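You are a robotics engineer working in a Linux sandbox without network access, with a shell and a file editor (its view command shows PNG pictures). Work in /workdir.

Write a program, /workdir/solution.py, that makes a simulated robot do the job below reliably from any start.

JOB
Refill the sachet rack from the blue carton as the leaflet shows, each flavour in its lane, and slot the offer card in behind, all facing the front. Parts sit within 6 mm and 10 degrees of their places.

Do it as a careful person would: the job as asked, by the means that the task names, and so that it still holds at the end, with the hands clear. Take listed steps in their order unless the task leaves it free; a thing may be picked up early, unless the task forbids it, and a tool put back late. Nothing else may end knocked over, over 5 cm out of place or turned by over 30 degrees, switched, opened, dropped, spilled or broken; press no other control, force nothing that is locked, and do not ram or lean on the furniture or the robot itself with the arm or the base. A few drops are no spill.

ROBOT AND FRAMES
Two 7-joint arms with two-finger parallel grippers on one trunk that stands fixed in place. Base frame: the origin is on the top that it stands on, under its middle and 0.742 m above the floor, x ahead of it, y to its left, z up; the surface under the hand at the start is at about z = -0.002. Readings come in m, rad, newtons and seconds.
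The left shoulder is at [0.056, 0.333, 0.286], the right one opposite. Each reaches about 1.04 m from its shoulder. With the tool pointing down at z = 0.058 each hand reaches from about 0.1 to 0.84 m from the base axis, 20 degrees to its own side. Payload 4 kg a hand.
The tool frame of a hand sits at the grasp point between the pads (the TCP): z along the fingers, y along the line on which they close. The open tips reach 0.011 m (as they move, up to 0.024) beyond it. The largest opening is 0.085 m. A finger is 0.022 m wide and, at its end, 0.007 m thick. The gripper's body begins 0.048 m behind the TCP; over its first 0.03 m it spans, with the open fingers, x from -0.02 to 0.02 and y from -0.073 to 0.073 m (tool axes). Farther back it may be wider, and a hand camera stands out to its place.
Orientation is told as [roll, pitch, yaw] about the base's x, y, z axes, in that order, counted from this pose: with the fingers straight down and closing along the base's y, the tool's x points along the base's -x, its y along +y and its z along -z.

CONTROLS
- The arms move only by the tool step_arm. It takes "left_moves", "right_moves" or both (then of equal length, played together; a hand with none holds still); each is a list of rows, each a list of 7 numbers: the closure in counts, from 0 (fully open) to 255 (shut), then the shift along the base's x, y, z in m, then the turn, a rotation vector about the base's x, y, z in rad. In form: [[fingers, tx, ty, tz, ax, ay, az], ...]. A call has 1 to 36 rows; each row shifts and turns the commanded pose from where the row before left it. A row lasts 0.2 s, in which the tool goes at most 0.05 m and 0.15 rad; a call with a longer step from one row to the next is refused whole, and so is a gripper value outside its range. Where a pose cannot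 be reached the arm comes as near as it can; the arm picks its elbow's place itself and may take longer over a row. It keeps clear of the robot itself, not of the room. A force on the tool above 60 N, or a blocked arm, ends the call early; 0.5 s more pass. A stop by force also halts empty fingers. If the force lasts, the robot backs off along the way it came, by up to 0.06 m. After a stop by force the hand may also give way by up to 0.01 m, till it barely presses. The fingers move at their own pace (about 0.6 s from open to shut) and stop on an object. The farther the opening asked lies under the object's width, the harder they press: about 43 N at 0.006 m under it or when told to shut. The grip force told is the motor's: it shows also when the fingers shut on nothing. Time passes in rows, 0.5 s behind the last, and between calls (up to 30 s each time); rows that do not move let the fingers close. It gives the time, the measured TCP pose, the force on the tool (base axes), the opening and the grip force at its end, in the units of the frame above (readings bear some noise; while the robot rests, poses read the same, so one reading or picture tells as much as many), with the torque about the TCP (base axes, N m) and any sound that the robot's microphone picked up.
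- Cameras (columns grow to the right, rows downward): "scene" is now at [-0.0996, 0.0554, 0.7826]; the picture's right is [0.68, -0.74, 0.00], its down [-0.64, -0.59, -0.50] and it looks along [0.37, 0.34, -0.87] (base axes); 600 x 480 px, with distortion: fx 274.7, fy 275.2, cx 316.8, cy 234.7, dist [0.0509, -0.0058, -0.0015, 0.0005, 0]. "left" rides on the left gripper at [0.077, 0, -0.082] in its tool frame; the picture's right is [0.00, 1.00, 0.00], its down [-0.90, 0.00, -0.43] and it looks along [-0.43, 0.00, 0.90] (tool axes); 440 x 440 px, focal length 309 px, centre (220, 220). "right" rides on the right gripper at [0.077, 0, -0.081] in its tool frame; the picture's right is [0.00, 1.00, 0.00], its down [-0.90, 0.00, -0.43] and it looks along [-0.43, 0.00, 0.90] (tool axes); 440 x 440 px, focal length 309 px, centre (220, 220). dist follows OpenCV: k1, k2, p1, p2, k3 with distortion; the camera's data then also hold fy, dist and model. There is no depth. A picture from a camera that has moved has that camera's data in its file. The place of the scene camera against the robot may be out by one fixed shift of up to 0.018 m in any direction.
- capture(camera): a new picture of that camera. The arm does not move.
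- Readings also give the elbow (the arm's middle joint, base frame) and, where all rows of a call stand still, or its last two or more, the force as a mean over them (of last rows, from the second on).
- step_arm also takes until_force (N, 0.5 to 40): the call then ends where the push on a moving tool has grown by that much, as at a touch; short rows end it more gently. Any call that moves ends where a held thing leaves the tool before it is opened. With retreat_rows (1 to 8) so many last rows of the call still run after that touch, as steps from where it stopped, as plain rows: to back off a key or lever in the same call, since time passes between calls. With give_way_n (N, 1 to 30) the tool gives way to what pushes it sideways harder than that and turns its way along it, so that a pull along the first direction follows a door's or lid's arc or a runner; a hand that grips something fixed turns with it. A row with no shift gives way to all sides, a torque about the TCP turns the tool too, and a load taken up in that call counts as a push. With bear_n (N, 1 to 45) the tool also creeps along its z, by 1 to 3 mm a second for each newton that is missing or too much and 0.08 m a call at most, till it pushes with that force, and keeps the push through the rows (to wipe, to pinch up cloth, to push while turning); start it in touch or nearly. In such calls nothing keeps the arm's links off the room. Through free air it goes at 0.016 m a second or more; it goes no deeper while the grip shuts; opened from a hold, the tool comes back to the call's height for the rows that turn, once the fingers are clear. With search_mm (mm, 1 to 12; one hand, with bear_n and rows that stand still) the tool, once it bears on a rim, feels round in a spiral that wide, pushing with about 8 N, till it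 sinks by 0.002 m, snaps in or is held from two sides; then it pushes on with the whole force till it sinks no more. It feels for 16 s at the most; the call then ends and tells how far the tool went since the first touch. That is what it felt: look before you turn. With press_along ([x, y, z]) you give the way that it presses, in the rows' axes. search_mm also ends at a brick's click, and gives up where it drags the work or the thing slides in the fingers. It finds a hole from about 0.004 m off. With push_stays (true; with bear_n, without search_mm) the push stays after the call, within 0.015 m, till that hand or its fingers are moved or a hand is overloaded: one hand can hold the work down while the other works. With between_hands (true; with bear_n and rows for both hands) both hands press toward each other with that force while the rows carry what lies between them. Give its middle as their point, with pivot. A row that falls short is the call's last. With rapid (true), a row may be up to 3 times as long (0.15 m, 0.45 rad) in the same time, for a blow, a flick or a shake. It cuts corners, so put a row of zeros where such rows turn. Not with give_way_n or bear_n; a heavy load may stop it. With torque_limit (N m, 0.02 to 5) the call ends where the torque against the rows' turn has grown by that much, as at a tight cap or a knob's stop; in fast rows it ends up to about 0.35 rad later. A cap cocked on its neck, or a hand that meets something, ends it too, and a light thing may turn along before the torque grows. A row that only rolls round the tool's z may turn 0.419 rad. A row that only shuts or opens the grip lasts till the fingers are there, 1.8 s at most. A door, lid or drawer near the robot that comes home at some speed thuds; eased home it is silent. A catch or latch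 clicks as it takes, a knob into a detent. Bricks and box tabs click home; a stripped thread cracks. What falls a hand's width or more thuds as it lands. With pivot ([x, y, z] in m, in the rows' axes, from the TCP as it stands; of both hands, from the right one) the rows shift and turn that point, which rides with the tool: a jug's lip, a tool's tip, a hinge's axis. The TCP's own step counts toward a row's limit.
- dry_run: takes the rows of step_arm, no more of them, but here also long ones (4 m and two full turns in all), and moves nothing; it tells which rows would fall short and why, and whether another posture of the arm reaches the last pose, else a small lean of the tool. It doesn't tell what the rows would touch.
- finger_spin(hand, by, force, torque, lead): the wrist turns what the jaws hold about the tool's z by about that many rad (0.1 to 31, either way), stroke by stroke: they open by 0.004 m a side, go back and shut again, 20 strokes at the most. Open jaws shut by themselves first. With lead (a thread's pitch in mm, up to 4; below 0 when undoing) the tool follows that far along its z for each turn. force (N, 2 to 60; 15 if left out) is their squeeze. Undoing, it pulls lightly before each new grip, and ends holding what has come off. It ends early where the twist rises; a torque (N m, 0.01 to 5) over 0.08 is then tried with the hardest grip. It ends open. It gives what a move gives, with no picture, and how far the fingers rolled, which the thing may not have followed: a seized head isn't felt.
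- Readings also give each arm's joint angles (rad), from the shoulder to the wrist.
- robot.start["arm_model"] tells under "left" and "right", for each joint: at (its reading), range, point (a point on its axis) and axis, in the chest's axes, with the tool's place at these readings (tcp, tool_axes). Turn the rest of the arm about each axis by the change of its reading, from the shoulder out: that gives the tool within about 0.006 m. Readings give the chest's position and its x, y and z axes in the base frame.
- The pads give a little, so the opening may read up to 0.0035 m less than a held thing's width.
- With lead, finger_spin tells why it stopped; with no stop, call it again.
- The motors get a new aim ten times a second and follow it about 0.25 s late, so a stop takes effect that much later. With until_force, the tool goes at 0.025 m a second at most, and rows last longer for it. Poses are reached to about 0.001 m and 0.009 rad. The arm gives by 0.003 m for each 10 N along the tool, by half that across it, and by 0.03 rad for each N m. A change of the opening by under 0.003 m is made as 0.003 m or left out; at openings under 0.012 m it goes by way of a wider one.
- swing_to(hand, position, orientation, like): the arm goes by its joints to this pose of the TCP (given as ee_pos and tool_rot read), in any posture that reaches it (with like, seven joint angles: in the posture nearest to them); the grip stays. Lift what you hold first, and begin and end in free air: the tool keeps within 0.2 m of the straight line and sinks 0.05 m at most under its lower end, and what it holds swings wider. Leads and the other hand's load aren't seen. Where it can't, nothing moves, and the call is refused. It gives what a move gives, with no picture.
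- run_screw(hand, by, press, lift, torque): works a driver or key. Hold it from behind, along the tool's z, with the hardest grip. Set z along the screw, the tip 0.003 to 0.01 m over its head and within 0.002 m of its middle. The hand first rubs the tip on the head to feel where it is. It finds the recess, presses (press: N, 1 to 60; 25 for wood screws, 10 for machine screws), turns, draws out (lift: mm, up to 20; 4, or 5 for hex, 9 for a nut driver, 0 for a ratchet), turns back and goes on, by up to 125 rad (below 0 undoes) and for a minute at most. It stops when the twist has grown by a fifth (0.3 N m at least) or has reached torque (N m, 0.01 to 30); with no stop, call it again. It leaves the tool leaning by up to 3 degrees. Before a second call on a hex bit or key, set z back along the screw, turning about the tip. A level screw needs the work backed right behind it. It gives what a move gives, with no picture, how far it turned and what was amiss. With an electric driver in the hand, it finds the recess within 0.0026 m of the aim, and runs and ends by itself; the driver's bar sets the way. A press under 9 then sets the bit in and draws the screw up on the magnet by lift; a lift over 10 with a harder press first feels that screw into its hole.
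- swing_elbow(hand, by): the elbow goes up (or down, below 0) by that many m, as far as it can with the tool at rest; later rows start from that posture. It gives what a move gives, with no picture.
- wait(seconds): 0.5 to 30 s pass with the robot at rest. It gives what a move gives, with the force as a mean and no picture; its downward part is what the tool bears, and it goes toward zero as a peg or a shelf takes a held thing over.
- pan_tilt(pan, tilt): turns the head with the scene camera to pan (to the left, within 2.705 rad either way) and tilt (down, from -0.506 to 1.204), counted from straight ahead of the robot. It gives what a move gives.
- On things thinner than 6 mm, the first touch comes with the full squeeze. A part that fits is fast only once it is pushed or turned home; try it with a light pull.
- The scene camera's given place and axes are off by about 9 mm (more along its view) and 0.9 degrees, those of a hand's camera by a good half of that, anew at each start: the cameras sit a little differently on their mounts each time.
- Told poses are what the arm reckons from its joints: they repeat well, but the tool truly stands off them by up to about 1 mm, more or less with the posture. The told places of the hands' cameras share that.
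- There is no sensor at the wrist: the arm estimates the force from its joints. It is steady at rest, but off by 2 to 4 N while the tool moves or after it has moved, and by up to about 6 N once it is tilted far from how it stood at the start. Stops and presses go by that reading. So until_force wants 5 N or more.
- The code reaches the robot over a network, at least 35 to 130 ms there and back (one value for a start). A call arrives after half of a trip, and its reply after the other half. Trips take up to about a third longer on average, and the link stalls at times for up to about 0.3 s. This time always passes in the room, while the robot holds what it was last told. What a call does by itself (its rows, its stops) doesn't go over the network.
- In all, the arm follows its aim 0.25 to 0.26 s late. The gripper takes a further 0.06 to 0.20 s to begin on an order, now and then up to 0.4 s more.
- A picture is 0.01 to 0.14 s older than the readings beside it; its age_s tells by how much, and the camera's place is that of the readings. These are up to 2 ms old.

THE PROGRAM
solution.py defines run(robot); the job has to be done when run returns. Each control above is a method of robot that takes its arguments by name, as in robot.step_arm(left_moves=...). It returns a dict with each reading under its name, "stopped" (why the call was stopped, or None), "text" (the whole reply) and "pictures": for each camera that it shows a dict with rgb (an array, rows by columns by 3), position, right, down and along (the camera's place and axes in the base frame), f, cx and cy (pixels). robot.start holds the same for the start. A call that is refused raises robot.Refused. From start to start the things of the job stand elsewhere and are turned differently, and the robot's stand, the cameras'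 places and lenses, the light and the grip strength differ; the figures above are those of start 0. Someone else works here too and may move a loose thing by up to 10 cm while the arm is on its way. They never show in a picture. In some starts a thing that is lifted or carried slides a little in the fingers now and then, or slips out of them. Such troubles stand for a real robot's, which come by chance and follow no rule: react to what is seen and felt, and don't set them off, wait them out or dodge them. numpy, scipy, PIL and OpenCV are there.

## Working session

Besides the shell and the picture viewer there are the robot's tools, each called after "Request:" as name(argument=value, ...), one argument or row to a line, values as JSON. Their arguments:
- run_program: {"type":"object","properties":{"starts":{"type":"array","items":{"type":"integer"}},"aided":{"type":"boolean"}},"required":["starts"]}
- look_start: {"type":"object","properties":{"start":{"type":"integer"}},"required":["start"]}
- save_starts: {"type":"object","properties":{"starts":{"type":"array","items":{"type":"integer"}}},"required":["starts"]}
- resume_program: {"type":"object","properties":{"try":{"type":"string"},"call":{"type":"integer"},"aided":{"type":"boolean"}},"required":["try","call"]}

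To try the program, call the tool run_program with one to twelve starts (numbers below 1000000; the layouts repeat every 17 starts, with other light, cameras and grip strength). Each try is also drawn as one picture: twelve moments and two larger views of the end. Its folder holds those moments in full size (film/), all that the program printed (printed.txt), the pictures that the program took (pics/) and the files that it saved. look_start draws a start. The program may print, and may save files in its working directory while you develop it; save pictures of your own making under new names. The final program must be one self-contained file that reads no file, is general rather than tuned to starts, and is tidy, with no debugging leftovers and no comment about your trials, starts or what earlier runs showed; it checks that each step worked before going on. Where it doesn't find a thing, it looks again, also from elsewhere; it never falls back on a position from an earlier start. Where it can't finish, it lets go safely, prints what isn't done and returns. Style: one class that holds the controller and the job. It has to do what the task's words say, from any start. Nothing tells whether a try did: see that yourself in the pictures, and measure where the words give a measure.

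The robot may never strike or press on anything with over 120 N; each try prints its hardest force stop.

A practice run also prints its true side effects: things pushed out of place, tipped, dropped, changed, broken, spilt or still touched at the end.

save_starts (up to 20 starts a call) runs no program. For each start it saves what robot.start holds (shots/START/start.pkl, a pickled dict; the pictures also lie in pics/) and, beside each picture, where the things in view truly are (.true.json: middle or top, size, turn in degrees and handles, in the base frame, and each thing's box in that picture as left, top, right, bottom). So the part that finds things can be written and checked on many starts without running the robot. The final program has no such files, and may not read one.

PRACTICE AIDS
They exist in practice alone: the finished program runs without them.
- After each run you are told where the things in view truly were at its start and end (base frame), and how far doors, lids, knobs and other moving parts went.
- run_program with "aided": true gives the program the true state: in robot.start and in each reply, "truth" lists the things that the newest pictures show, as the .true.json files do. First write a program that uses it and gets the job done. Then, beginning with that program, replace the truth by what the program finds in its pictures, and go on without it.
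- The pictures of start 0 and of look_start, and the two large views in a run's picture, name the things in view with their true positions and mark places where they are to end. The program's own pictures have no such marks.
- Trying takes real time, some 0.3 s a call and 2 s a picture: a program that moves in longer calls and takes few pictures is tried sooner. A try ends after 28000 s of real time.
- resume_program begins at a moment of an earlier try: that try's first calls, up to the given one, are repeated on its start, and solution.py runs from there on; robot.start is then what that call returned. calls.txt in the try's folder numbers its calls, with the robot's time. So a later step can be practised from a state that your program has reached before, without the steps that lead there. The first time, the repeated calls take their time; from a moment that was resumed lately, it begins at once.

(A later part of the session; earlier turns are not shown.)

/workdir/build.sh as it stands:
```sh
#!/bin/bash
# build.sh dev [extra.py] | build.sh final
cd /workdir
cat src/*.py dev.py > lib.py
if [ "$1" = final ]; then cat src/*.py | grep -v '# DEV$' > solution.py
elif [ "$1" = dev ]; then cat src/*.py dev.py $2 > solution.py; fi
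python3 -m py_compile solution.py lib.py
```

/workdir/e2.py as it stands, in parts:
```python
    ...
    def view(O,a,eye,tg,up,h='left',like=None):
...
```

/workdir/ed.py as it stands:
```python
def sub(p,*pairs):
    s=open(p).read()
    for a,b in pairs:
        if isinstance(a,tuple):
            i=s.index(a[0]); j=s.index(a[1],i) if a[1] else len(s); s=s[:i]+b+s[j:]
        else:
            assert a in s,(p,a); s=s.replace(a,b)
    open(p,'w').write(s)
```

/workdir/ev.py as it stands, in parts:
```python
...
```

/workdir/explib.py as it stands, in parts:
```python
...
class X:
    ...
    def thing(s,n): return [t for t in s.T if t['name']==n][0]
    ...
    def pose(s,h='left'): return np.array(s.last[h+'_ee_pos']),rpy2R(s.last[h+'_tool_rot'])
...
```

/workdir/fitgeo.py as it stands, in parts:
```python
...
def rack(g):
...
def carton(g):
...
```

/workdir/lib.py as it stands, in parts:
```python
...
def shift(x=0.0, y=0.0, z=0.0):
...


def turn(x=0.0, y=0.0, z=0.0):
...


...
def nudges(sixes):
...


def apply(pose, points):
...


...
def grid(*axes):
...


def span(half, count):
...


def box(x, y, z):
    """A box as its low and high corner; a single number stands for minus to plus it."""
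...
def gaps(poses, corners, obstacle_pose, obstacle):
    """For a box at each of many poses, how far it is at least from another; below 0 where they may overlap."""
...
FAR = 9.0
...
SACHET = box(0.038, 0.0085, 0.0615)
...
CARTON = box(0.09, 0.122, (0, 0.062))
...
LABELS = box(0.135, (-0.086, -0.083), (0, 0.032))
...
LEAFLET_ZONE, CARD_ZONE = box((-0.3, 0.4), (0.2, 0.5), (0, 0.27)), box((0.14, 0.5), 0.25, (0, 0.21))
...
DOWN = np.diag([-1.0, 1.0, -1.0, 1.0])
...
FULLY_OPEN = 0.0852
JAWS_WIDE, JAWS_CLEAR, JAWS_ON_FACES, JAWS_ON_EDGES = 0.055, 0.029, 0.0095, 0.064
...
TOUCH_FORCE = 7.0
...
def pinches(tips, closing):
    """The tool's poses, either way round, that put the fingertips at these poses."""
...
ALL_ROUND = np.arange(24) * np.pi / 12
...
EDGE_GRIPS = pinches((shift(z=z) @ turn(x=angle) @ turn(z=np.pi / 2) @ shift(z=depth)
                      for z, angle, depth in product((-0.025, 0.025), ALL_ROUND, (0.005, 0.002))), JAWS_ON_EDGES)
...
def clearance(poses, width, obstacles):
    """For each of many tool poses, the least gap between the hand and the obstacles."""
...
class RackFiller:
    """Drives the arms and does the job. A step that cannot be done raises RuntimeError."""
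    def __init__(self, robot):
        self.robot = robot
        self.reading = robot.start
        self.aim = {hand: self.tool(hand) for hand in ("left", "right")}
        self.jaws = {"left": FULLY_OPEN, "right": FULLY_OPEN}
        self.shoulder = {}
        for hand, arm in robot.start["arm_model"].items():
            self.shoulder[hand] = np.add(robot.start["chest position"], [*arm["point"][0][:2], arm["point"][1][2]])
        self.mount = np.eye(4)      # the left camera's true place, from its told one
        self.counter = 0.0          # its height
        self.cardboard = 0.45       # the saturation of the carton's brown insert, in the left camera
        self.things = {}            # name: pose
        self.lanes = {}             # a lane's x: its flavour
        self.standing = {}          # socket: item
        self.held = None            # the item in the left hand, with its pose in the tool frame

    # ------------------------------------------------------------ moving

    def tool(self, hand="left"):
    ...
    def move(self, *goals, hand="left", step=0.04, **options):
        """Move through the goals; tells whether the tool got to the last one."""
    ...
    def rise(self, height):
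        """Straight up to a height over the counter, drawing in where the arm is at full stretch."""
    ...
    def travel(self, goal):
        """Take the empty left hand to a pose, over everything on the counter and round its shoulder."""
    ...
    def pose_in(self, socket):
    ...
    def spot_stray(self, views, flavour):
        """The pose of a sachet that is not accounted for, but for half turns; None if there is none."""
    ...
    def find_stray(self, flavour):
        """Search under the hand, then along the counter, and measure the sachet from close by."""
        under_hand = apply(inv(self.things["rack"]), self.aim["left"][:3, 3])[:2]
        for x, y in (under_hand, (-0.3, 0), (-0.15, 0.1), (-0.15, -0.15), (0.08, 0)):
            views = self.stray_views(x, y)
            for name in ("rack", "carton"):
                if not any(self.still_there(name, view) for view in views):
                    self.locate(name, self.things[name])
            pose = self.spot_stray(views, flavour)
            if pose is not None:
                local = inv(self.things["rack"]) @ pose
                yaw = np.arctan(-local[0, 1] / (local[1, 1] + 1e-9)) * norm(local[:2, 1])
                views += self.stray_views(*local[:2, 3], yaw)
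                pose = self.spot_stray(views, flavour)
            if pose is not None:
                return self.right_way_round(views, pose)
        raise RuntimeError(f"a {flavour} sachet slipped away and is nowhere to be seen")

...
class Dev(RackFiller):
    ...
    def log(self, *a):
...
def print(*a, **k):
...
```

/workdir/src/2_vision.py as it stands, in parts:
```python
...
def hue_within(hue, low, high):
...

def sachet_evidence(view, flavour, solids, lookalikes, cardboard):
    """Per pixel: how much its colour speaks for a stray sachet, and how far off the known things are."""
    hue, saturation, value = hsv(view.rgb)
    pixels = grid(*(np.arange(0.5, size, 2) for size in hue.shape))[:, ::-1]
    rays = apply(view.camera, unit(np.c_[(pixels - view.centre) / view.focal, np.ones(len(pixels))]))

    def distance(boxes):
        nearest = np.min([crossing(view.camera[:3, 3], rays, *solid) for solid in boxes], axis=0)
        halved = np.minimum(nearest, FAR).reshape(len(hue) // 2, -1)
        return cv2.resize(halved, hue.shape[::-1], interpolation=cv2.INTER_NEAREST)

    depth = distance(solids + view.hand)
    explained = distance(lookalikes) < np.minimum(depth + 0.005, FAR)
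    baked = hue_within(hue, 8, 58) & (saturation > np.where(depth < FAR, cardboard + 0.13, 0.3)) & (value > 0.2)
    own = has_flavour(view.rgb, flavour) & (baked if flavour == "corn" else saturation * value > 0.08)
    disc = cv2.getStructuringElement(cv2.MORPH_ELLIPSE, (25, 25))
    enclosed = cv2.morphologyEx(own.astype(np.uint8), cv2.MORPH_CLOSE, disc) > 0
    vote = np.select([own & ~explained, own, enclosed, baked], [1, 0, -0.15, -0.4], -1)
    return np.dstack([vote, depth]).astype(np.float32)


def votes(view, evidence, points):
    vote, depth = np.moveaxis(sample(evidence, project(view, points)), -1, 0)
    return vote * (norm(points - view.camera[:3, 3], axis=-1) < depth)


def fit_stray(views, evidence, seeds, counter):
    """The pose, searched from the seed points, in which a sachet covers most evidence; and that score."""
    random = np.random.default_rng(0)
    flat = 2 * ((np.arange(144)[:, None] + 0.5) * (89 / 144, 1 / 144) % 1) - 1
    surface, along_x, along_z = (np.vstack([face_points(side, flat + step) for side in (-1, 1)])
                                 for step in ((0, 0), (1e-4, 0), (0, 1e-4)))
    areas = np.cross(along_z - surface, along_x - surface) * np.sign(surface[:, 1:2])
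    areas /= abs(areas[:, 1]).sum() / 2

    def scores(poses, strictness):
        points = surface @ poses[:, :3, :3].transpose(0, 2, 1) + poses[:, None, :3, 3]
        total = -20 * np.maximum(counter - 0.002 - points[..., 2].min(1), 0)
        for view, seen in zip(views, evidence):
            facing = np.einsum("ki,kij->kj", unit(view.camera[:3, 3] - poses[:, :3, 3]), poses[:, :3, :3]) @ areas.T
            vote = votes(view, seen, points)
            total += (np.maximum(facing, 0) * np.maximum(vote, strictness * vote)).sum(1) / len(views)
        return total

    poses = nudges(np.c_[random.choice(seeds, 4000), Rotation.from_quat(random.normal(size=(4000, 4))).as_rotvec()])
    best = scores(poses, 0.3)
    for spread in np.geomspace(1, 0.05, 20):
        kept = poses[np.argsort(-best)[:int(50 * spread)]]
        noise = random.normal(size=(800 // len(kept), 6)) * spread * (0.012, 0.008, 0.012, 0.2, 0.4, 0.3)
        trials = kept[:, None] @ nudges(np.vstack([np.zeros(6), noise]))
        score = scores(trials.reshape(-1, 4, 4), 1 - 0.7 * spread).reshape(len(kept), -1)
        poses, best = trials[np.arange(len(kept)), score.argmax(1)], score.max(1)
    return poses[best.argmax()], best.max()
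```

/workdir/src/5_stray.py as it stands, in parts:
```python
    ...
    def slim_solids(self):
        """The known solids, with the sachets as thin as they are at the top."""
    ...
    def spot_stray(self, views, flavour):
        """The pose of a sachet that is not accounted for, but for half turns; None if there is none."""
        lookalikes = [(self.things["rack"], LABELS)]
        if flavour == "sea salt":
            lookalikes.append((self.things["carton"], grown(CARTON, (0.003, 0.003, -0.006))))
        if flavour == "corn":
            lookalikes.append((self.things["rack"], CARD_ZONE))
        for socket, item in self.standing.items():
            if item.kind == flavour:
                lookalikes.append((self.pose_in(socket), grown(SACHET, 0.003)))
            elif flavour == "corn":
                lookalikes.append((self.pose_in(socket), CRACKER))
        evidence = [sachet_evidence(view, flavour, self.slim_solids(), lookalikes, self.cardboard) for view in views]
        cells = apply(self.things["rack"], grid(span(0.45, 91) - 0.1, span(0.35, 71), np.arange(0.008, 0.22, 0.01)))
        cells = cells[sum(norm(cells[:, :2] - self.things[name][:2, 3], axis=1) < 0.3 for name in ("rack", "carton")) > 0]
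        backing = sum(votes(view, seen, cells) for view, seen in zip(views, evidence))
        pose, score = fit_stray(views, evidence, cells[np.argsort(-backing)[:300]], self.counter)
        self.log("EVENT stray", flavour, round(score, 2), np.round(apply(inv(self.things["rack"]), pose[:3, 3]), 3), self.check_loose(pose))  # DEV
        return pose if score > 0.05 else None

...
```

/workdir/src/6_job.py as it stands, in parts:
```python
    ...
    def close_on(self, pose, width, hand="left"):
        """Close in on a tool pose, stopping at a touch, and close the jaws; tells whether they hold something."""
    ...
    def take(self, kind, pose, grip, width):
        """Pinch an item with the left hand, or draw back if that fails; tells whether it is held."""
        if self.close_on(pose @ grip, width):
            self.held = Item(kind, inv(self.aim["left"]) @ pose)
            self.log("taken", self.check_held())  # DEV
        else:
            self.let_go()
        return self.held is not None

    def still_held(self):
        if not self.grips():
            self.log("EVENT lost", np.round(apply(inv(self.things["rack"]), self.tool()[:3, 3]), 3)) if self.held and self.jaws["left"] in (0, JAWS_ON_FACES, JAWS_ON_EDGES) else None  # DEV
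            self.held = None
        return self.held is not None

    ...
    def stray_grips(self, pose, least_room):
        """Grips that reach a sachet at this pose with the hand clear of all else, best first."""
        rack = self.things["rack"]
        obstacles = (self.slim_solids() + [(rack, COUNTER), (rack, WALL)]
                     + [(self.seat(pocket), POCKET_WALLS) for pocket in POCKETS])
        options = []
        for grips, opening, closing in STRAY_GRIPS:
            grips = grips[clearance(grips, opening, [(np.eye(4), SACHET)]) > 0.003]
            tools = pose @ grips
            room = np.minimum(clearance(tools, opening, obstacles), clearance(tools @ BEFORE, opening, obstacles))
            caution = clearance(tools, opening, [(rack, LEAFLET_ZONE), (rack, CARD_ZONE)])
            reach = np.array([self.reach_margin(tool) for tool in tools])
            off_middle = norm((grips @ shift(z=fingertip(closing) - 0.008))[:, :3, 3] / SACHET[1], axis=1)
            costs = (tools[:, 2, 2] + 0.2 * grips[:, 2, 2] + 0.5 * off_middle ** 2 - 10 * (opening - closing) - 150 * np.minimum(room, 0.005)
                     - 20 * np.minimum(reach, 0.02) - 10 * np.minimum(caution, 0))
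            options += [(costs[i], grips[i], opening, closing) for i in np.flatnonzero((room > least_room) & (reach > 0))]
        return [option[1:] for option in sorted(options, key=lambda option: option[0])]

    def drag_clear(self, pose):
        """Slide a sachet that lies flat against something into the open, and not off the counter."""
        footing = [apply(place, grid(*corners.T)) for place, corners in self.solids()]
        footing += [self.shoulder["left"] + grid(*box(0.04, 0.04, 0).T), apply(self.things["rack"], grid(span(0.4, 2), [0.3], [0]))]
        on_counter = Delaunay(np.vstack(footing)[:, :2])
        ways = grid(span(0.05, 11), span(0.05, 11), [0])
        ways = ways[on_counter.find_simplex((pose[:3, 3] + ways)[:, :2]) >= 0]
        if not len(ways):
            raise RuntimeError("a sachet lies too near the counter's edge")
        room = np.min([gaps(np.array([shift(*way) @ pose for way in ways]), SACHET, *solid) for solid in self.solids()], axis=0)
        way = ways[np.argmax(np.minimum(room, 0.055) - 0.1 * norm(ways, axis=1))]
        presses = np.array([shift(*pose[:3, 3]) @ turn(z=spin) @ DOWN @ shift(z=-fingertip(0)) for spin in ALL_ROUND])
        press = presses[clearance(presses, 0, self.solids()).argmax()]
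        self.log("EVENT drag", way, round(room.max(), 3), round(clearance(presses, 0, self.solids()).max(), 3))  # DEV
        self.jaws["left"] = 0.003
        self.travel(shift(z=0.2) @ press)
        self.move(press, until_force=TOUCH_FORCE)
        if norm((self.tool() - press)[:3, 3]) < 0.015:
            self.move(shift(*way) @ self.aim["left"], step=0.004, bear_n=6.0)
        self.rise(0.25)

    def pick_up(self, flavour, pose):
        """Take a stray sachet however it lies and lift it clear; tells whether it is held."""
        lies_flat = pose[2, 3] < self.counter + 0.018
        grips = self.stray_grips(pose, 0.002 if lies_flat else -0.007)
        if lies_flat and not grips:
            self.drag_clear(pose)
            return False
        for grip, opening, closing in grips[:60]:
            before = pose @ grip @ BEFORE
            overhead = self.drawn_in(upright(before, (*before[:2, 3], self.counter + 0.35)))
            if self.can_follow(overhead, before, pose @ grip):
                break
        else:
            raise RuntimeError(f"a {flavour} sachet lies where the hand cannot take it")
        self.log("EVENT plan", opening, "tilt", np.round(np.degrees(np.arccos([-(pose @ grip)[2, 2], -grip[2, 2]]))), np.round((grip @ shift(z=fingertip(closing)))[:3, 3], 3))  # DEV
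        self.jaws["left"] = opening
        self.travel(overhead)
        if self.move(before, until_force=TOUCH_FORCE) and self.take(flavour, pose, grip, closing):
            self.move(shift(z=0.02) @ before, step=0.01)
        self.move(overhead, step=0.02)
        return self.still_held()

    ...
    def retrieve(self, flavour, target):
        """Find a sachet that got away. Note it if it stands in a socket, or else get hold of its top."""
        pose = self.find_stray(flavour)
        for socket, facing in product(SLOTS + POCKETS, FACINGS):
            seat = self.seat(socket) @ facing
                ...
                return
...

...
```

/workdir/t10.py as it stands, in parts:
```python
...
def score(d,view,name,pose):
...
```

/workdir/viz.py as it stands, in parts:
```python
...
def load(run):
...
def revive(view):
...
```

View /workdir/v/a.png

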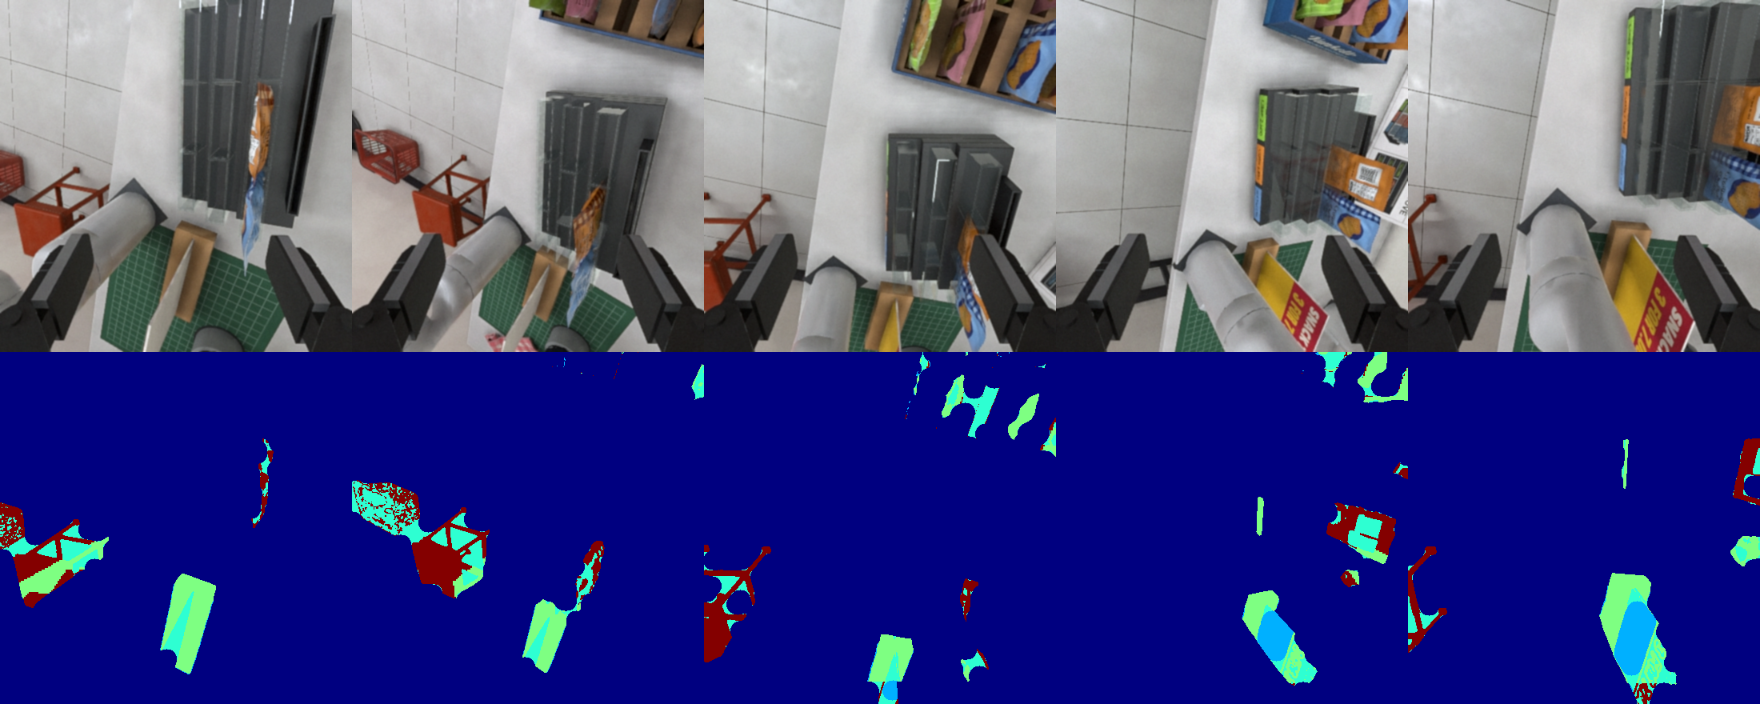

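```bash
cd /workdir && cp lib.py lib_old.py && python3 - <<'E'
from ed import sub
sub('src/2_vision.py',("def sachet_evidence(view, flavour, solids, lookalikes, cardboard):","def sachet_evidence(view, flavour, solids, lookalikes, carton, cardboard):"),
("    baked = hue_within(hue, 8, 58) & (saturation > np.where(depth < FAR, cardboard + 0.13, 0.3)) & (value > 0.2)\n",
 "    vivid = saturation > np.where(distance([(carton, CARTON)]) < FAR, cardboard + 0.13, 0.3)\n    baked = hue_within(hue, 8, 58) & vivid & (value > 0.2)\n"),
("    return vote * (norm(points - view.camera[:3, 3], axis=-1) < depth)\n","    return vote * (norm(points - view.camera[:3, 3], axis=-1) < depth) - 0.1 * (depth == 0)\n"))
sub('src/3_ctrl.py',("        self.held = None            # the item in the left hand, with its pose in the tool frame\n","        self.held = None            # the item in the left hand, with its pose in the tool frame\n        self.last_known = None      # the last known pose of the item that is being moved\n"))
sub('src/5_stray.py',("Search under the hand, then","Search where it last was, then"),
('''        under_hand = apply(inv(self.things["rack"]), self.aim["left"][:3, 3])[:2]
        for x, y in (under_hand,''','''        likely = (inv(self.things["rack"]) @ self.last_known)[:2, 3]
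        for x, y in (likely,'''))
sub('src/6_job.py',("        if self.close_on(pose @ grip, width):\n","        self.last_known = pose\n        if self.close_on(pose @ grip, width):\n"),
("    def still_held(self):\n","    def still_held(self):\n        if self.held:\n            self.last_known = self.aim[\"left\"] @ self.held.offset\n"),
("        pose = self.find_stray(flavour)\n","        pose = self.last_known = self.find_stray(flavour)\n"))
E
./build.sh dev x_flat.py; cat > t31.py <<'E'
from viz import *
import glob,re,lib,lib_old
def go(r):
    L=open(r+'/log.txt').read().splitlines(); out=[]; V=None; last=None
    for k,l in enumerate(L):
        if 'EVENT faces' not in l or 'EVENT stray' not in L[k-1]: continue
        V=V or load(r[5:]); i=int(re.search(r' v(\d+)\]',l).group(1)); d=revive(V[i]); S=[]; d.log=lambda *a:S.append(a[2])
        if not hasattr(d,'cardboard'): d.cardboard=.45
        fl=re.search(r'stray (lime|corn|sea salt)',L[k-1]).group(1)
        if fl==last and '025_start12' not in r: continue
        last=fl; P=[d.pose_in(s)[:3,3] for s in d.standing]
        T=[t for v in V[i-9:i+1] for t in v.truth if t['name'].startswith(fl) and min(norm(p-t['centre']) for p in P)>.012]
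        if not T: continue
        row=[r[5:],i,fl]
        for f in ([fl] if fl=='corn' else [fl,'corn']):
          for M in (lib_old,lib):
            p=M.RackFiller.spot_stray(d,V[i-9:i-4],f); row.append((S[-1],None if p is None else round(norm(p[:3,3]-T[-1]['centre'])*1e3)) if f==fl else S[-1])
        out.append(' '.join(map(str,row)))
    return out
from multiprocessing import Pool
print('\n'.join(sum(Pool(2).map(go,sorted(glob.glob('runs/02[0125]_*')),1),[])))
E
time OMP_NUM_THREADS=1 OPENBLAS_NUM_THREADS=1 python3 t31.py
```

```text
multiprocessing.pool.RemoteTraceback: 
"""
Traceback (most recent call last):
  File "/workdir/t31.py", line 17, in go
    p=M.RackFiller.spot_stray(d,V[i-9:i-4],f); row.append((S[-1],None if p is None else round(norm(p[:3,3]-T[-1]['centre'])*1e3)) if f==fl else S[-1])
  File "/workdir/lib.py", line 995, in spot_stray
    evidence = [sachet_evidence(view, flavour, self.slim_solids(), lookalikes, self.cardboard) for view in views]
                ~~~~~~~~~~~~~~~^^^^^^^^^^^^^^^^^^^^^^^^^^^^^^^^^^^^^^^^^^^^^^^^^^^^^^^^^^^^^^^
TypeError: sachet_evidence() missing 1 required positional argument: 'cardboard'
"""

The above exception was the direct cause of the following exception:

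Traceback (most recent call last):
  File "/workdir/t31.py", line 21, in <module>
    print('\n'.join(sum(Pool(2).map(go,sorted(glob.glob('runs/02[0125]_*')),1),[])))
                        ~~~~~~~~~~~^^^^^^^^^^^^^^^^^^^^^^^^^^^^^^^^^^^^^^^^^^^
TypeError: sachet_evidence() missing 1 required positional argument: 'cardboard'

real	0m30.808s
user	0m54.549s
sys	0m2.558s
```

```bash
cd /workdir && python3 - <<'E'
from ed import sub
sub('src/5_stray.py',("""self.slim_solids(), lookalikes, self.cardboard) for view in views]""","""self.slim_solids(), lookalikes, carton, self.cardboard)
                    for view in views]"""),
('''        lookalikes = [(self.things["rack"], LABELS)]''','''        rack, carton = self.things["rack"], self.things["carton"]
        lookalikes = [(rack, LABELS)]'''),
('(self.things["carton"], grown','(carton, grown'),('(self.things["rack"], CARD_ZONE)','(rack, CARD_ZONE)'),('apply(self.things["rack"], grid(','apply(rack, grid('),
('''cells[sum(norm(cells[:, :2] - self.things[name][:2, 3], axis=1) < 0.3 for name in ("rack", "carton")) > 0]''','''cells[np.min([norm(cells[:, :2] - thing[:2, 3], axis=1) for thing in (rack, carton)], axis=0) < 0.3]'''))
E
./build.sh dev x_flat.py; time OMP_NUM_THREADS=1 OPENBLAS_NUM_THREADS=1 python3 t31.py
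```

```text
020_start12 24 sea salt (0.24, 4) (0.24, 7) 0.02 0.01
020_start12 57 corn (0.39, 6) (0.39, 5)
020_start12 71 lime (0.13, 6) (0.1, 6) 0.13 0.09
020_start22 24 sea salt (0.23, 1) (0.22, 1) 0.06 0.06
020_start22 38 corn (0.08, 4) (0.06, 427)
020_start22 61 lime (0.12, 3) (0.1, 2) 0.04 0.04
020_start3 28 corn (0.36, 2) (0.37, 2)
020_start8 23 sea salt (0.4, 2) (0.4, 2) 0.02 0.0
021_start1 29 lime (0.14, 3) (0.14, 3) 0.0 0.01
021_start1 53 sea salt (0.2, 2) (0.21, 4) 0.02 -0.0
021_start1 67 corn (0.24, 4) (0.24, 3)
021_start10 23 sea salt (0.16, 4) (0.16, 4) 0.07 0.07
021_start10 37 corn (0.14, 4) (0.15, 4)
021_start10 51 lime (0.16, 3) (0.16, 3) 0.03 0.03
021_start12 24 sea salt (0.09, 5) (0.09, 4) 0.02 0.0
021_start12 38 corn (0.37, 2) (0.38, 2)
021_start12 53 lime (0.14, 2) (0.12, 1) 0.11 0.08
021_start8 23 sea salt (0.41, 1) (0.41, 1) 0.02 0.0
021_start8 38 corn (0.2, 1) (0.16, 2)
021_start9 24 sea salt (0.09, 6) (0.1, 6) 0.03 0.01
021_start9 38 corn (0.52, 3) (0.52, 3)
021_start9 70 lime (0.25, 2) (0.25, 2) 0.05 0.02
022_start3 27 corn (0.45, 3) (0.47, 3)
022_start3 51 lime (0.22, 4) (0.22, 3) 0.02 0.02
022_start3 65 sea salt (0.11, 4) (0.11, 4) 0.0 0.0
022_start8 23 sea salt (0.21, 3) (0.2, 3) 0.02 -0.0
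022_start8 38 corn (0.19, 2) (0.19, 2)
022_start8 61 lime (0.16, 1) (0.16, 1) 0.02 -0.0
025_start1 23 sea salt (0.51, 1) (0.51, 1) 0.04 0.04
025_start12 24 sea salt (0.52, 1) (0.52, 1) 0.07 0.07
025_start12 34 sea salt (0.6, 2) (0.6, 3) 0.07 0.07
025_start12 44 sea salt (0.61, 1) (0.6, 2) 0.01 0.06
025_start12 54 sea salt (0.62, 2) (0.62, 2) 0.07 0.07
025_start12 68 corn (0.81, 2) (0.81, 2)
025_start12 78 corn (0.83, 3) (0.83, 3)
025_start12 91 corn (0.07, 296) (0.2, 4)
025_start12 101 corn (0.09, 308) (0.17, 4)
025_start12 111 corn (0.09, 286) (0.17, 3)
real	5m48.438s
user	9m38.093s
sys	0m14.027s
```

```bash
cd /workdir && cat > t32.py <<'E'
from viz import *
def go(a):
    r,i=a; V=load(r); d=revive(V[i]); S=[]; d.log=lambda *a:S.append(a[2:4])
    if not hasattr(d,'cardboard'): d.cardboard=.45
    d.spot_stray(V[i-9:i-4],'corn'); return r,i,S,np.round((inv(d.things['rack'])@d.things['carton'])[:2,3],2)
from multiprocessing import Pool
for x in Pool(2).map(go,[('020_start12',71),('020_start22',24),('020_start22',38),('021_start10',23),('021_start12',53),('025_start12',24),('025_start12',44),('025_start1',23)],1): print(x)
E
OMP_NUM_THREADS=1 python3 t32.py
```

```text
('020_start12', 71, [(0.09, array([ 0.143, -0.289,  0.079]))], array([-0.29,  0.06]))
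('020_start22', 24, [(0.06, array([0.095, 0.29 , 0.059]))], array([-0.25, -0.06]))
('020_start22', 38, [(0.06, array([0.094, 0.287, 0.063]))], array([-0.25, -0.06]))
('021_start10', 23, [(0.07, array([-0.044,  0.238,  0.056]))], array([-0.24, -0.1 ]))
('021_start12', 53, [(0.08, array([ 0.135, -0.299,  0.084]))], array([-0.29,  0.06]))
('025_start12', 24, [(0.07, array([-0.038,  0.323,  0.062]))], array([-0.29,  0.06]))
('025_start12', 44, [(0.06, array([-0.04 ,  0.319,  0.065]))], array([-0.29,  0.06]))
('025_start1', 23, [(0.04, array([-0.093,  0.306,  0.066]))], array([-0.25, -0.03]))
```

```bash
cd /workdir && python3 - <<'E'
from ed import sub
sub('src/2_vision.py',(('def fit_stray','    random ='),'''def fit_stray(views, evidence, route):
    """The pose in which a sachet covers most evidence, best near a route on the counter; and its score."""
'''),
('''    def scores(poses, strictness):
''','''    def remoteness(points):
        return np.clip(5 * (norm(points[:, None, :2] - route[:, :2], axis=2).min(1) - 0.2), 0, 0.2)

    def scores(poses, strictness):
'''),
("total = -20 * np.maximum(counter - 0.002 - points[..., 2].min(1), 0)","total = -20 * np.maximum(route[0, 2] - 0.002 - points[..., 2].min(1), 0) - remoteness(poses[:, :3, 3])"),
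("    poses = nudges(np.c_[random","""    cells = route.mean(0) + grid(span(0.42, 85), span(0.42, 85), np.arange(0.008, 0.22, 0.01))
    backing = np.mean([votes(view, seen, cells) for view, seen in zip(views, evidence)], axis=0)
    seeds = cells[np.argsort(remoteness(cells) - backing)[:300]]
    poses = nudges(np.c_[random"""))
sub('src/5_stray.py',(('        cells = apply(rack','        self.log("EVENT stray"'),'''        pose, score = fit_stray(views, evidence, np.linspace(carton[:3, 3], rack[:3, 3], 3))
'''))
E
./build.sh dev x_flat.py; sed -i 's/for M in (lib_old,lib)/for M in (lib,)/' t31.py; time OMP_NUM_THREADS=1 OPENBLAS_NUM_THREADS=1 python3 t31.py | cut -d' ' -f3- | paste -sd'|'
```

```text
sea salt (0.24, 6) 0.01|corn (0.39, 3)|lime (0.1, 1) 0.06|sea salt (0.22, 1) 0.0|corn (0.06, 5)|lime (0.1, 3) 0.0|corn (0.37, 2)|sea salt (0.4, 2) 0.0|lime (0.14, 4) 0.0|sea salt (0.21, 3) 0.0|corn (0.24, 4)|sea salt (0.16, 4) 0.0|corn (0.14, 4)|lime (0.16, 3) 0.0|sea salt (0.09, 5) 0.0|corn (0.38, 2)|lime (0.12, 1) 0.05|sea salt (0.41, 1) 0.0|corn (0.16, 2)|sea salt (0.09, 8) -0.0|corn (0.52, 3)|lime (0.25, 2) 0.0|corn (0.47, 3)|lime (0.22, 4) 0.0|sea salt (0.11, 5) 0.0|sea salt (0.2, 3) 0.0|corn (0.19, 3)|lime (0.16, 1) 0.01|sea salt (0.51, 1) 0.0|sea salt (0.52, 2) -0.0|sea salt (0.6, 3) 0.0|sea salt (0.61, 1) 0.0|sea salt (0.62, 2) -0.0|corn (0.81, 2)|corn (0.83, 3)|corn (0.2, 4)|corn (0.17, 4)|corn (0.17, 3)
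real	3m15.513s
user	5m17.028s
sys	0m8.827s
```

```bash
cd /workdir && sed -i 's/return pose if score > 0.05 else None/return pose if score > 0.04 else None/' src/5_stray.py && ./build.sh dev x_flat.py
```

```text
(no output)
```

Request:
run_program(
  starts=[1,12],
  aided=true,
)

```text
start 1: the program ran to its end; ended at 763 s after 345 calls; force stops 0; side effects: none; picture: runs/026_start1/film.png
truly, at the start (base frame, m): sachet rack middle [0.296, 0.449, 0.057], turned -138.0 degrees; corn cracker sachet middle [0.415, 0.739, 0.061], turned -132.0 degrees; lime biscuit sachet middle [0.357, 0.675, 0.061], turned -132.0 degrees; sea salt cracker sachet middle [0.444, 0.712, 0.061], turned 48.0 degrees; lime biscuit sachet middle [0.474, 0.685, 0.061], turned -132.0 degrees; corn cracker sachet middle [0.416, 0.621, 0.061], turned 48.0 degrees; sea salt cracker sachet middle [0.446, 0.595, 0.061], turned -132.0 degrees; sea salt cracker sachet middle [0.533, 0.632, 0.061], turned -132.0 degrees; corn cracker sachet middle [0.476, 0.568, 0.061], turned -132.0 degrees; lime biscuit sachet middle [0.563, 0.605, 0.061], turned 48.0 degrees; offer card middle [0.117, 0.194, 0.102], turned -123.0 degrees; plum cracker sachet middle [0.387, 0.648, 0.061], turned -132.0 degrees; plum cracker sachet middle [0.504, 0.659, 0.061], turned -132.0 degrees; blue refill carton middle [0.46, 0.64, 0.027], turned -132.0 degrees; sachet rack leaflet middle [0.611, 0.242, 0.128], turned -111.0 degrees; card holder middle [0.115, 0.195, 0.011], turned -123.0 degrees
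truly, at the end (base frame, m): sachet rack middle [0.296, 0.449, 0.057], turned -138.0 degrees; corn cracker sachet middle [0.415, 0.739, 0.061], turned -132.0 degrees; lime biscuit sachet middle [0.357, 0.675, 0.061], turned -132.0 degrees; sea salt cracker sachet middle [0.254, 0.365, 0.127], turned -138.0 degrees; lime biscuit sachet middle [0.474, 0.685, 0.061], turned -132.0 degrees; corn cracker sachet middle [0.24, 0.592, 0.004], turned -48.0 degrees; sea salt cracker sachet middle [0.446, 0.595, 0.061], turned -132.0 degrees; sea salt cracker sachet middle [0.533, 0.632, 0.061], turned -132.0 degrees; corn cracker sachet middle [0.476, 0.568, 0.061], turned -132.0 degrees; lime biscuit sachet middle [0.563, 0.605, 0.061], turned 48.0 degrees; offer card middle [0.117, 0.194, 0.102], turned -123.0 degrees; plum cracker sachet middle [0.387, 0.648, 0.061], turned -132.0 degrees; blue refill carton middle [0.46, 0.64, 0.027], turned -132.0 degrees; plum cracker sachet middle [0.504, 0.659, 0.061], turned -132.0 degrees

start 12: the program ran to its end; ended at 527 s after 240 calls; force stops 0; side effects: none; picture: runs/026_start12/film.png
truly, at the start (base frame, m): sachet rack middle [0.336, 0.339, 0.06], turned -134.0 degrees; corn cracker sachet middle [0.558, 0.612, 0.065], turned -147.0 degrees; lime biscuit sachet middle [0.486, 0.565, 0.065], turned -147.0 degrees; sea salt cracker sachet middle [0.58, 0.578, 0.065], turned 33.0 degrees; lime biscuit sachet middle [0.602, 0.545, 0.065], turned -147.0 degrees; corn cracker sachet middle [0.53, 0.498, 0.065], turned 33.0 degrees; sea salt cracker sachet middle [0.552, 0.465, 0.065], turned -147.0 degrees; sea salt cracker sachet middle [0.645, 0.478, 0.065], turned -147.0 degrees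; corn cracker sachet middle [0.573, 0.431, 0.065], turned -147.0 degrees; lime biscuit sachet middle [0.667, 0.444, 0.065], turned 33.0 degrees; offer card middle [0.075, 0.177, 0.105], turned -145.0 degrees; plum cracker sachet middle [0.508, 0.532, 0.065], turned -147.0 degrees; sachet rack leaflet middle [0.598, 0.077, 0.132], turned -153.0 degrees; plum cracker sachet middle [0.624, 0.511, 0.065], turned -147.0 degrees; blue refill carton middle [0.577, 0.505, 0.03], turned -147.0 degrees; card holder middle [0.073, 0.179, 0.014], turned -145.0 degrees
truly, at the end (base frame, m): sachet rack middle [0.336, 0.339, 0.06], turned -134.0 degrees; lime biscuit sachet middle [0.486, 0.565, 0.065], turned -147.0 degrees; sea salt cracker sachet middle [0.301, 0.253, 0.131], turned -134.0 degrees; lime biscuit sachet middle [0.602, 0.545, 0.065], turned -147.0 degrees; corn cracker sachet middle [0.36, 0.315, 0.131], turned -134.0 degrees; sea salt cracker sachet middle [0.552, 0.465, 0.065], turned -147.0 degrees; sea salt cracker sachet middle [0.645, 0.478, 0.065], turned -147.0 degrees; corn cracker sachet middle [0.573, 0.431, 0.065], turned -147.0 degrees; lime biscuit sachet middle [0.667, 0.444, 0.065], turned 33.0 degrees; offer card middle [0.075, 0.177, 0.105], turned -145.0 degrees; plum cracker sachet middle [0.508, 0.532, 0.065], turned -147.0 degrees; blue refill carton middle [0.577, 0.505, 0.03], turned -147.0 degrees; plum cracker sachet middle [0.624, 0.511, 0.065], turned -147.0 degrees; card holder middle [0.073, 0.179, 0.014], turned -145.0 degrees
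```

```bash
cd /workdir && python3 ev.py 026
```

```text
== 026_start1 [763 v112] END cpu 156.6 placed 1
  [77 v18] !stray sea salt 0.02 [-0.073 0.128 0.008]
  [112 v28] !stray sea salt 0.43 [-0.072 0.127 0.009]
  [112 v28] !faces [-0.29 -0.04 0.03 0.89] sea true-est [-0.3 0. -1.8] yaw -0.1 tilt 90/90
  [112 v28] !drag [0.02 -0.05 0. ] 0.06 0.006
  [172 v38] !stray sea salt 0.63 [-0.053 0.172 0.008]
  [172 v38] !faces [-0.24 -0.03 0.03 0.8 ] sea true-est [0.1 -1. -1.9] yaw -0.9 tilt 90/91
  [172 v38] !plan 0.0852 tilt [16. 75.] [0. 0.005 0.024]
  [208 v38] pinch left 0.066 5.5 [0. -0. 0.001]
  [214 v38] !helping [0.012 0. -0.024] [90. 90.] 0.017
  [294 v41] !faces [-0.57 -0.24 0.24 1.06] sea true-est [0.4 0.4 0.8] yaw 0.2 tilt 0/0
  [351 v52] !stray corn 0.72 [-0.063 -0.127 0.008]
  [351 v52] !faces [0. 0. 0.13 0.24] corn true-est [0.1 -1.5 -1.1] yaw 1.3 tilt 90/93
  [351 v52] !drag [-0.01 0.01 0. ] 0.018 0.022
  [414 v62] !stray corn 0.82 [-0.064 -0.135 0.008]
  [414 v62] !faces [-0. 0. 0.07 0.19] corn true-est [-1.1 -1. -1.3] yaw 0.5 tilt 90/92
  [414 v62] !drag [-0.01 0. 0. ] 0.02 0.03
  [479 v72] !stray corn 0.83 [-0.059 -0.139 0.008]
  [479 v72] !faces [-0. 0. 0.06 0.18] corn true-est [-1.3 -1.5 -1.2] yaw 0.3 tilt 90/92
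  [479 v72] !drag [-0.01 0. 0. ] 0.024 0.033
  [542 v82] !stray corn 0.83 [-0.055 -0.144 0.008]
  [542 v82] !faces [-0. 0. 0.03 0.19] corn true-est [-1.1 -1.6 -1. ] yaw 0.7 tilt 90/92
  [542 v82] !drag [0. 0. 0.] 0.022 0.038
  [608 v92] !stray corn 0.83 [-0.056 -0.143 0.008]
  [608 v92] !faces [-0. -0. 0.03 0.19] corn true-est [-0.8 -1.6 -2.1] yaw 1.1 tilt 90/91
  [608 v92] !drag [0. 0. 0.] 0.021 0.038
  [672 v102] !stray corn 0.83 [-0.055 -0.143 0.008]
  [672 v102] !faces [-0. 0. 0.02 0.2 ] corn true-est [-0.7 -1.6 -1.6] yaw 0.6 tilt 90/93
  [672 v102] !drag [0. 0. 0.] 0.021 0.038
  [736 v112] !stray corn 0.83 [-0.054 -0.144 0.008]
  [736 v112] !faces [-0. 0. 0.04 0.2 ] corn true-est [-0.5 -1.5 -0.9] yaw 0.9 tilt 90/92
  [736 v112] !drag [0. 0. 0.] 0.021 0.038
  [763 v112] TRACE File "solution.py", line 1440, in run EXPERIMENT(dev) if "EXPERIMENT" in globals() else dev.run() File "solution.py", line 1473, in EXPERIMENT dev.fill(t
== 026_start12 [527 v61] END cpu 71.3 placed 2
  [92 v24] !stray sea salt 0.39 [-0.045 0.127 0.009]
  [92 v24] !faces [-0.29 -0.07 0.04 0.9 ] sea true-est [0.1 -0.5 -0.7] yaw -1.9 tilt 90/91
  [92 v24] !drag [0.04 -0.04 0. ] 0.067 0.006
  [151 v34] !stray sea salt 0.65 [-0.045 0.181 0.008]
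  [151 v34] !faces [-0.23 -0.04 0.04 0.8 ] sea true-est [0.6 -1.5 -2.1] yaw -1.1 tilt 90/92
  [151 v34] !plan 0.0852 tilt [17. 75.] [0. 0.005 -0.026]
  [187 v34] pinch left 0.0655 5.4 [0.001 -0. 0.002]
  [192 v34] !helping [-0.013 0. -0.048] [101. 135.] 0.021
  [262 v37] !faces [-0.63 -0.28 0.26 1.08] sea true-est [-0.4 0.2 0.8] yaw -0.2 tilt 0/0
  [319 v48] !stray corn 0.53 [-0.058 -0.129 0.009]
  [319 v48] !faces [-0. 0. 0.08 0.34] corn true-est [-0.4 -0.4 0.2] yaw -0.1 tilt 90/90
  [319 v48] !drag [-0.04 0.01 0. ] 0.043 0.025
  [401 v58] !stray corn 0.82 [-0.045 -0.155 0.007]
  [401 v58] !faces [-0. 0. 0. 0.3] corn true-est [-1.1 -2.3 -1.2] yaw 0.2 tilt 90/92
  [401 v58] !plan 0.0852 tilt [17. 75.] [0. 0.005 -0.026]
  [435 v58] pinch left 0.0655 4.8 [0. 0. 0.]
  [440 v58] !helping [-0.012 0. -0.048] [97. 120.] 0.013
  [527 v61] !faces [-0.46 -0.04 0.06 0.85] corn true-est [1. -0.2 0.8] yaw -0.2 tilt 0/0
```

```bash
cd /workdir && python3 - <<'E'
from ed import sub
sub('src/6_job.py',(('    def drag_clear','    def pick_up'),'''    def freeing_slide(self, pose):
        """The shift and turn along the counter, and not off it, that make most room to grip a flat sachet."""
        solids, middle = self.solids(), shift(*pose[:3, 3])
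        stands = solids + [(shift(*self.shoulder["left"]), box(0.04, 0.04, 0)), (self.things["rack"], LEAFLET_ZONE)]
        counter = Delaunay(np.vstack([apply(place, grid(*corners.T)) for place, corners in stands])[:, :2])
        amounts = grid(span(0.05, 11), span(0.05, 11), [0], [0], [0], span(1.2, 9))
        slides = middle @ nudges(amounts) @ inv(middle)
        downward = EDGE_GRIPS[np.argsort((pose @ EDGE_GRIPS)[:, 2, 2])[:8]]
        for_hand = np.max([clearance(slides @ pose @ grip, FULLY_OPEN, solids) for grip in downward], axis=0)
        room = np.min([for_hand] + [gaps(slides @ pose, SACHET, *solid) for solid in solids], axis=0)
        room[counter.find_simplex((slides @ pose)[:, :2, 3]) < 0] = -FAR
        if room.max() < 0:
            raise RuntimeError("a sachet lies where it cannot be slid free")
        self.log("EVENT drag", amounts[np.argmax(np.minimum(room, 0.018) - abs(amounts) @ (0.05, 0.05, 0, 0, 0, 0.003))], round(room.max(), 3))  # DEV
        return slides[np.argmax(np.minimum(room, 0.018) - abs(amounts) @ (0.05, 0.05, 0, 0, 0, 0.003))]

    def drag_clear(self, pose):
        """Slide a sachet that lies flat against something into the open, under the fingertips."""
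        slide = self.freeing_slide(pose)
        presses = pinches((shift(*pose[:3, 3]) @ turn(z=spin) @ DOWN for spin in ALL_ROUND), JAWS_CLEAR)
        press = presses[clearance(presses, JAWS_CLEAR, self.solids()).argmax()]
        self.jaws["left"] = JAWS_CLEAR
        self.travel(shift(z=0.2) @ press)
        self.move(press, until_force=TOUCH_FORCE)
        if norm((self.tool() - press)[:3, 3]) < 0.015:
            self.move(slide @ self.aim["left"], step=0.004, bear_n=6.0)
        self.rise(0.25)

'''))
E
./build.sh dev x_flat.py
```

```text
(no output)
```

Request:
run_program(
  starts=[1,7],
  aided=true,
)

```text
start 1: the program ran to its end; ended at 653 s after 310 calls; force stops 0; side effects: none; picture: runs/027_start1/film.png
truly, at the start (base frame, m): sachet rack middle [0.296, 0.449, 0.057], turned -138.0 degrees; corn cracker sachet middle [0.415, 0.739, 0.061], turned -132.0 degrees; lime biscuit sachet middle [0.357, 0.675, 0.061], turned -132.0 degrees; sea salt cracker sachet middle [0.444, 0.712, 0.061], turned 48.0 degrees; lime biscuit sachet middle [0.474, 0.685, 0.061], turned -132.0 degrees; corn cracker sachet middle [0.416, 0.621, 0.061], turned 48.0 degrees; sea salt cracker sachet middle [0.446, 0.595, 0.061], turned -132.0 degrees; sea salt cracker sachet middle [0.533, 0.632, 0.061], turned -132.0 degrees; corn cracker sachet middle [0.476, 0.568, 0.061], turned -132.0 degrees; lime biscuit sachet middle [0.563, 0.605, 0.061], turned 48.0 degrees; offer card middle [0.117, 0.194, 0.102], turned -123.0 degrees; plum cracker sachet middle [0.387, 0.648, 0.061], turned -132.0 degrees; plum cracker sachet middle [0.504, 0.659, 0.061], turned -132.0 degrees; blue refill carton middle [0.46, 0.64, 0.027], turned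 -132.0 degrees; sachet rack leaflet middle [0.611, 0.242, 0.128], turned -111.0 degrees; card holder middle [0.115, 0.195, 0.011], turned -123.0 degrees
truly, at the end (base frame, m): sachet rack middle [0.243, 0.473, 0.057], turned -137.0 degrees; corn cracker sachet middle [0.415, 0.739, 0.061], turned -132.0 degrees; lime biscuit sachet middle [0.357, 0.675, 0.061], turned -132.0 degrees; sea salt cracker sachet middle [0.203, 0.389, 0.127], turned -137.0 degrees; lime biscuit sachet middle [0.474, 0.685, 0.061], turned -132.0 degrees; corn cracker sachet middle [0.209, 0.618, 0.004], turned -42.0 degrees; sea salt cracker sachet middle [0.446, 0.595, 0.061], turned -132.0 degrees; sea salt cracker sachet middle [0.533, 0.632, 0.061], turned -132.0 degrees; corn cracker sachet middle [0.476, 0.568, 0.061], turned -132.0 degrees; lime biscuit sachet middle [0.563, 0.605, 0.061], turned 48.0 degrees; offer card middle [0.117, 0.194, 0.102], turned -123.0 degrees; plum cracker sachet middle [0.387, 0.648, 0.061], turned -132.0 degrees

start 7: the program ran to its end; ended at 840 s after 363 calls; force stops 0; side effects: none; picture: runs/027_start7/film.png
truly, at the start (base frame, m): sachet rack middle [0.304, 0.375, 0.057], turned -117.0 degrees; corn cracker sachet middle [0.362, 0.742, 0.061], turned -122.0 degrees; lime biscuit sachet middle [0.316, 0.67, 0.061], turned -122.0 degrees; sea salt cracker sachet middle [0.395, 0.721, 0.061], turned 58.0 degrees; lime biscuit sachet middle [0.429, 0.7, 0.061], turned -122.0 degrees; corn cracker sachet middle [0.383, 0.627, 0.061], turned 58.0 degrees; sea salt cracker sachet middle [0.417, 0.606, 0.061], turned -122.0 degrees; sea salt cracker sachet middle [0.497, 0.657, 0.061], turned -122.0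 degrees; corn cracker sachet middle [0.451, 0.584, 0.061], turned -122.0 degrees; lime biscuit sachet middle [0.531, 0.635, 0.061], turned 58.0 degrees; offer card middle [0.13, 0.157, 0.102], turned -136.0 degrees; plum cracker sachet middle [0.349, 0.648, 0.061], turned -122.0 degrees; sachet rack leaflet middle [0.525, 0.179, 0.128], turned -124.0 degrees; plum cracker sachet middle [0.463, 0.678, 0.061], turned -122.0 degrees; blue refill carton middle [0.423, 0.653, 0.027], turned -122.0 degrees; card holder middle [0.128, 0.159, 0.011], turned -136.0 degrees
truly, at the end (base frame, m): sachet rack middle [0.304, 0.375, 0.057], turned -117.0 degrees; corn cracker sachet middle [0.362, 0.742, 0.061], turned -122.0 degrees; lime biscuit sachet middle [0.316, 0.67, 0.061], turned -122.0 degrees; sea salt cracker sachet middle [0.296, 0.28, 0.127], turned -117.0 degrees; lime biscuit sachet middle [0.429, 0.7, 0.061], turned -122.0 degrees; corn cracker sachet middle [0.213, 0.491, 0.004], turned -27.0 degrees; sea salt cracker sachet middle [0.417, 0.606, 0.061], turned -122.0 degrees; sea salt cracker sachet middle [0.497, 0.657, 0.061], turned -122.0 degrees; corn cracker sachet middle [0.451, 0.584, 0.061], turned -122.0 degrees; lime biscuit sachet middle [0.531, 0.635, 0.061], turned 58.0 degrees; offer card middle [0.13, 0.157, 0.102], turned -136.0 degrees; blue refill carton middle [0.423, 0.653, 0.027], turned -122.0 degrees; plum cracker sachet middle [0.463, 0.678, 0.061], turned -122.0 degrees; card holder middle [0.128, 0.159, 0.011], turned -136.0 degrees
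```

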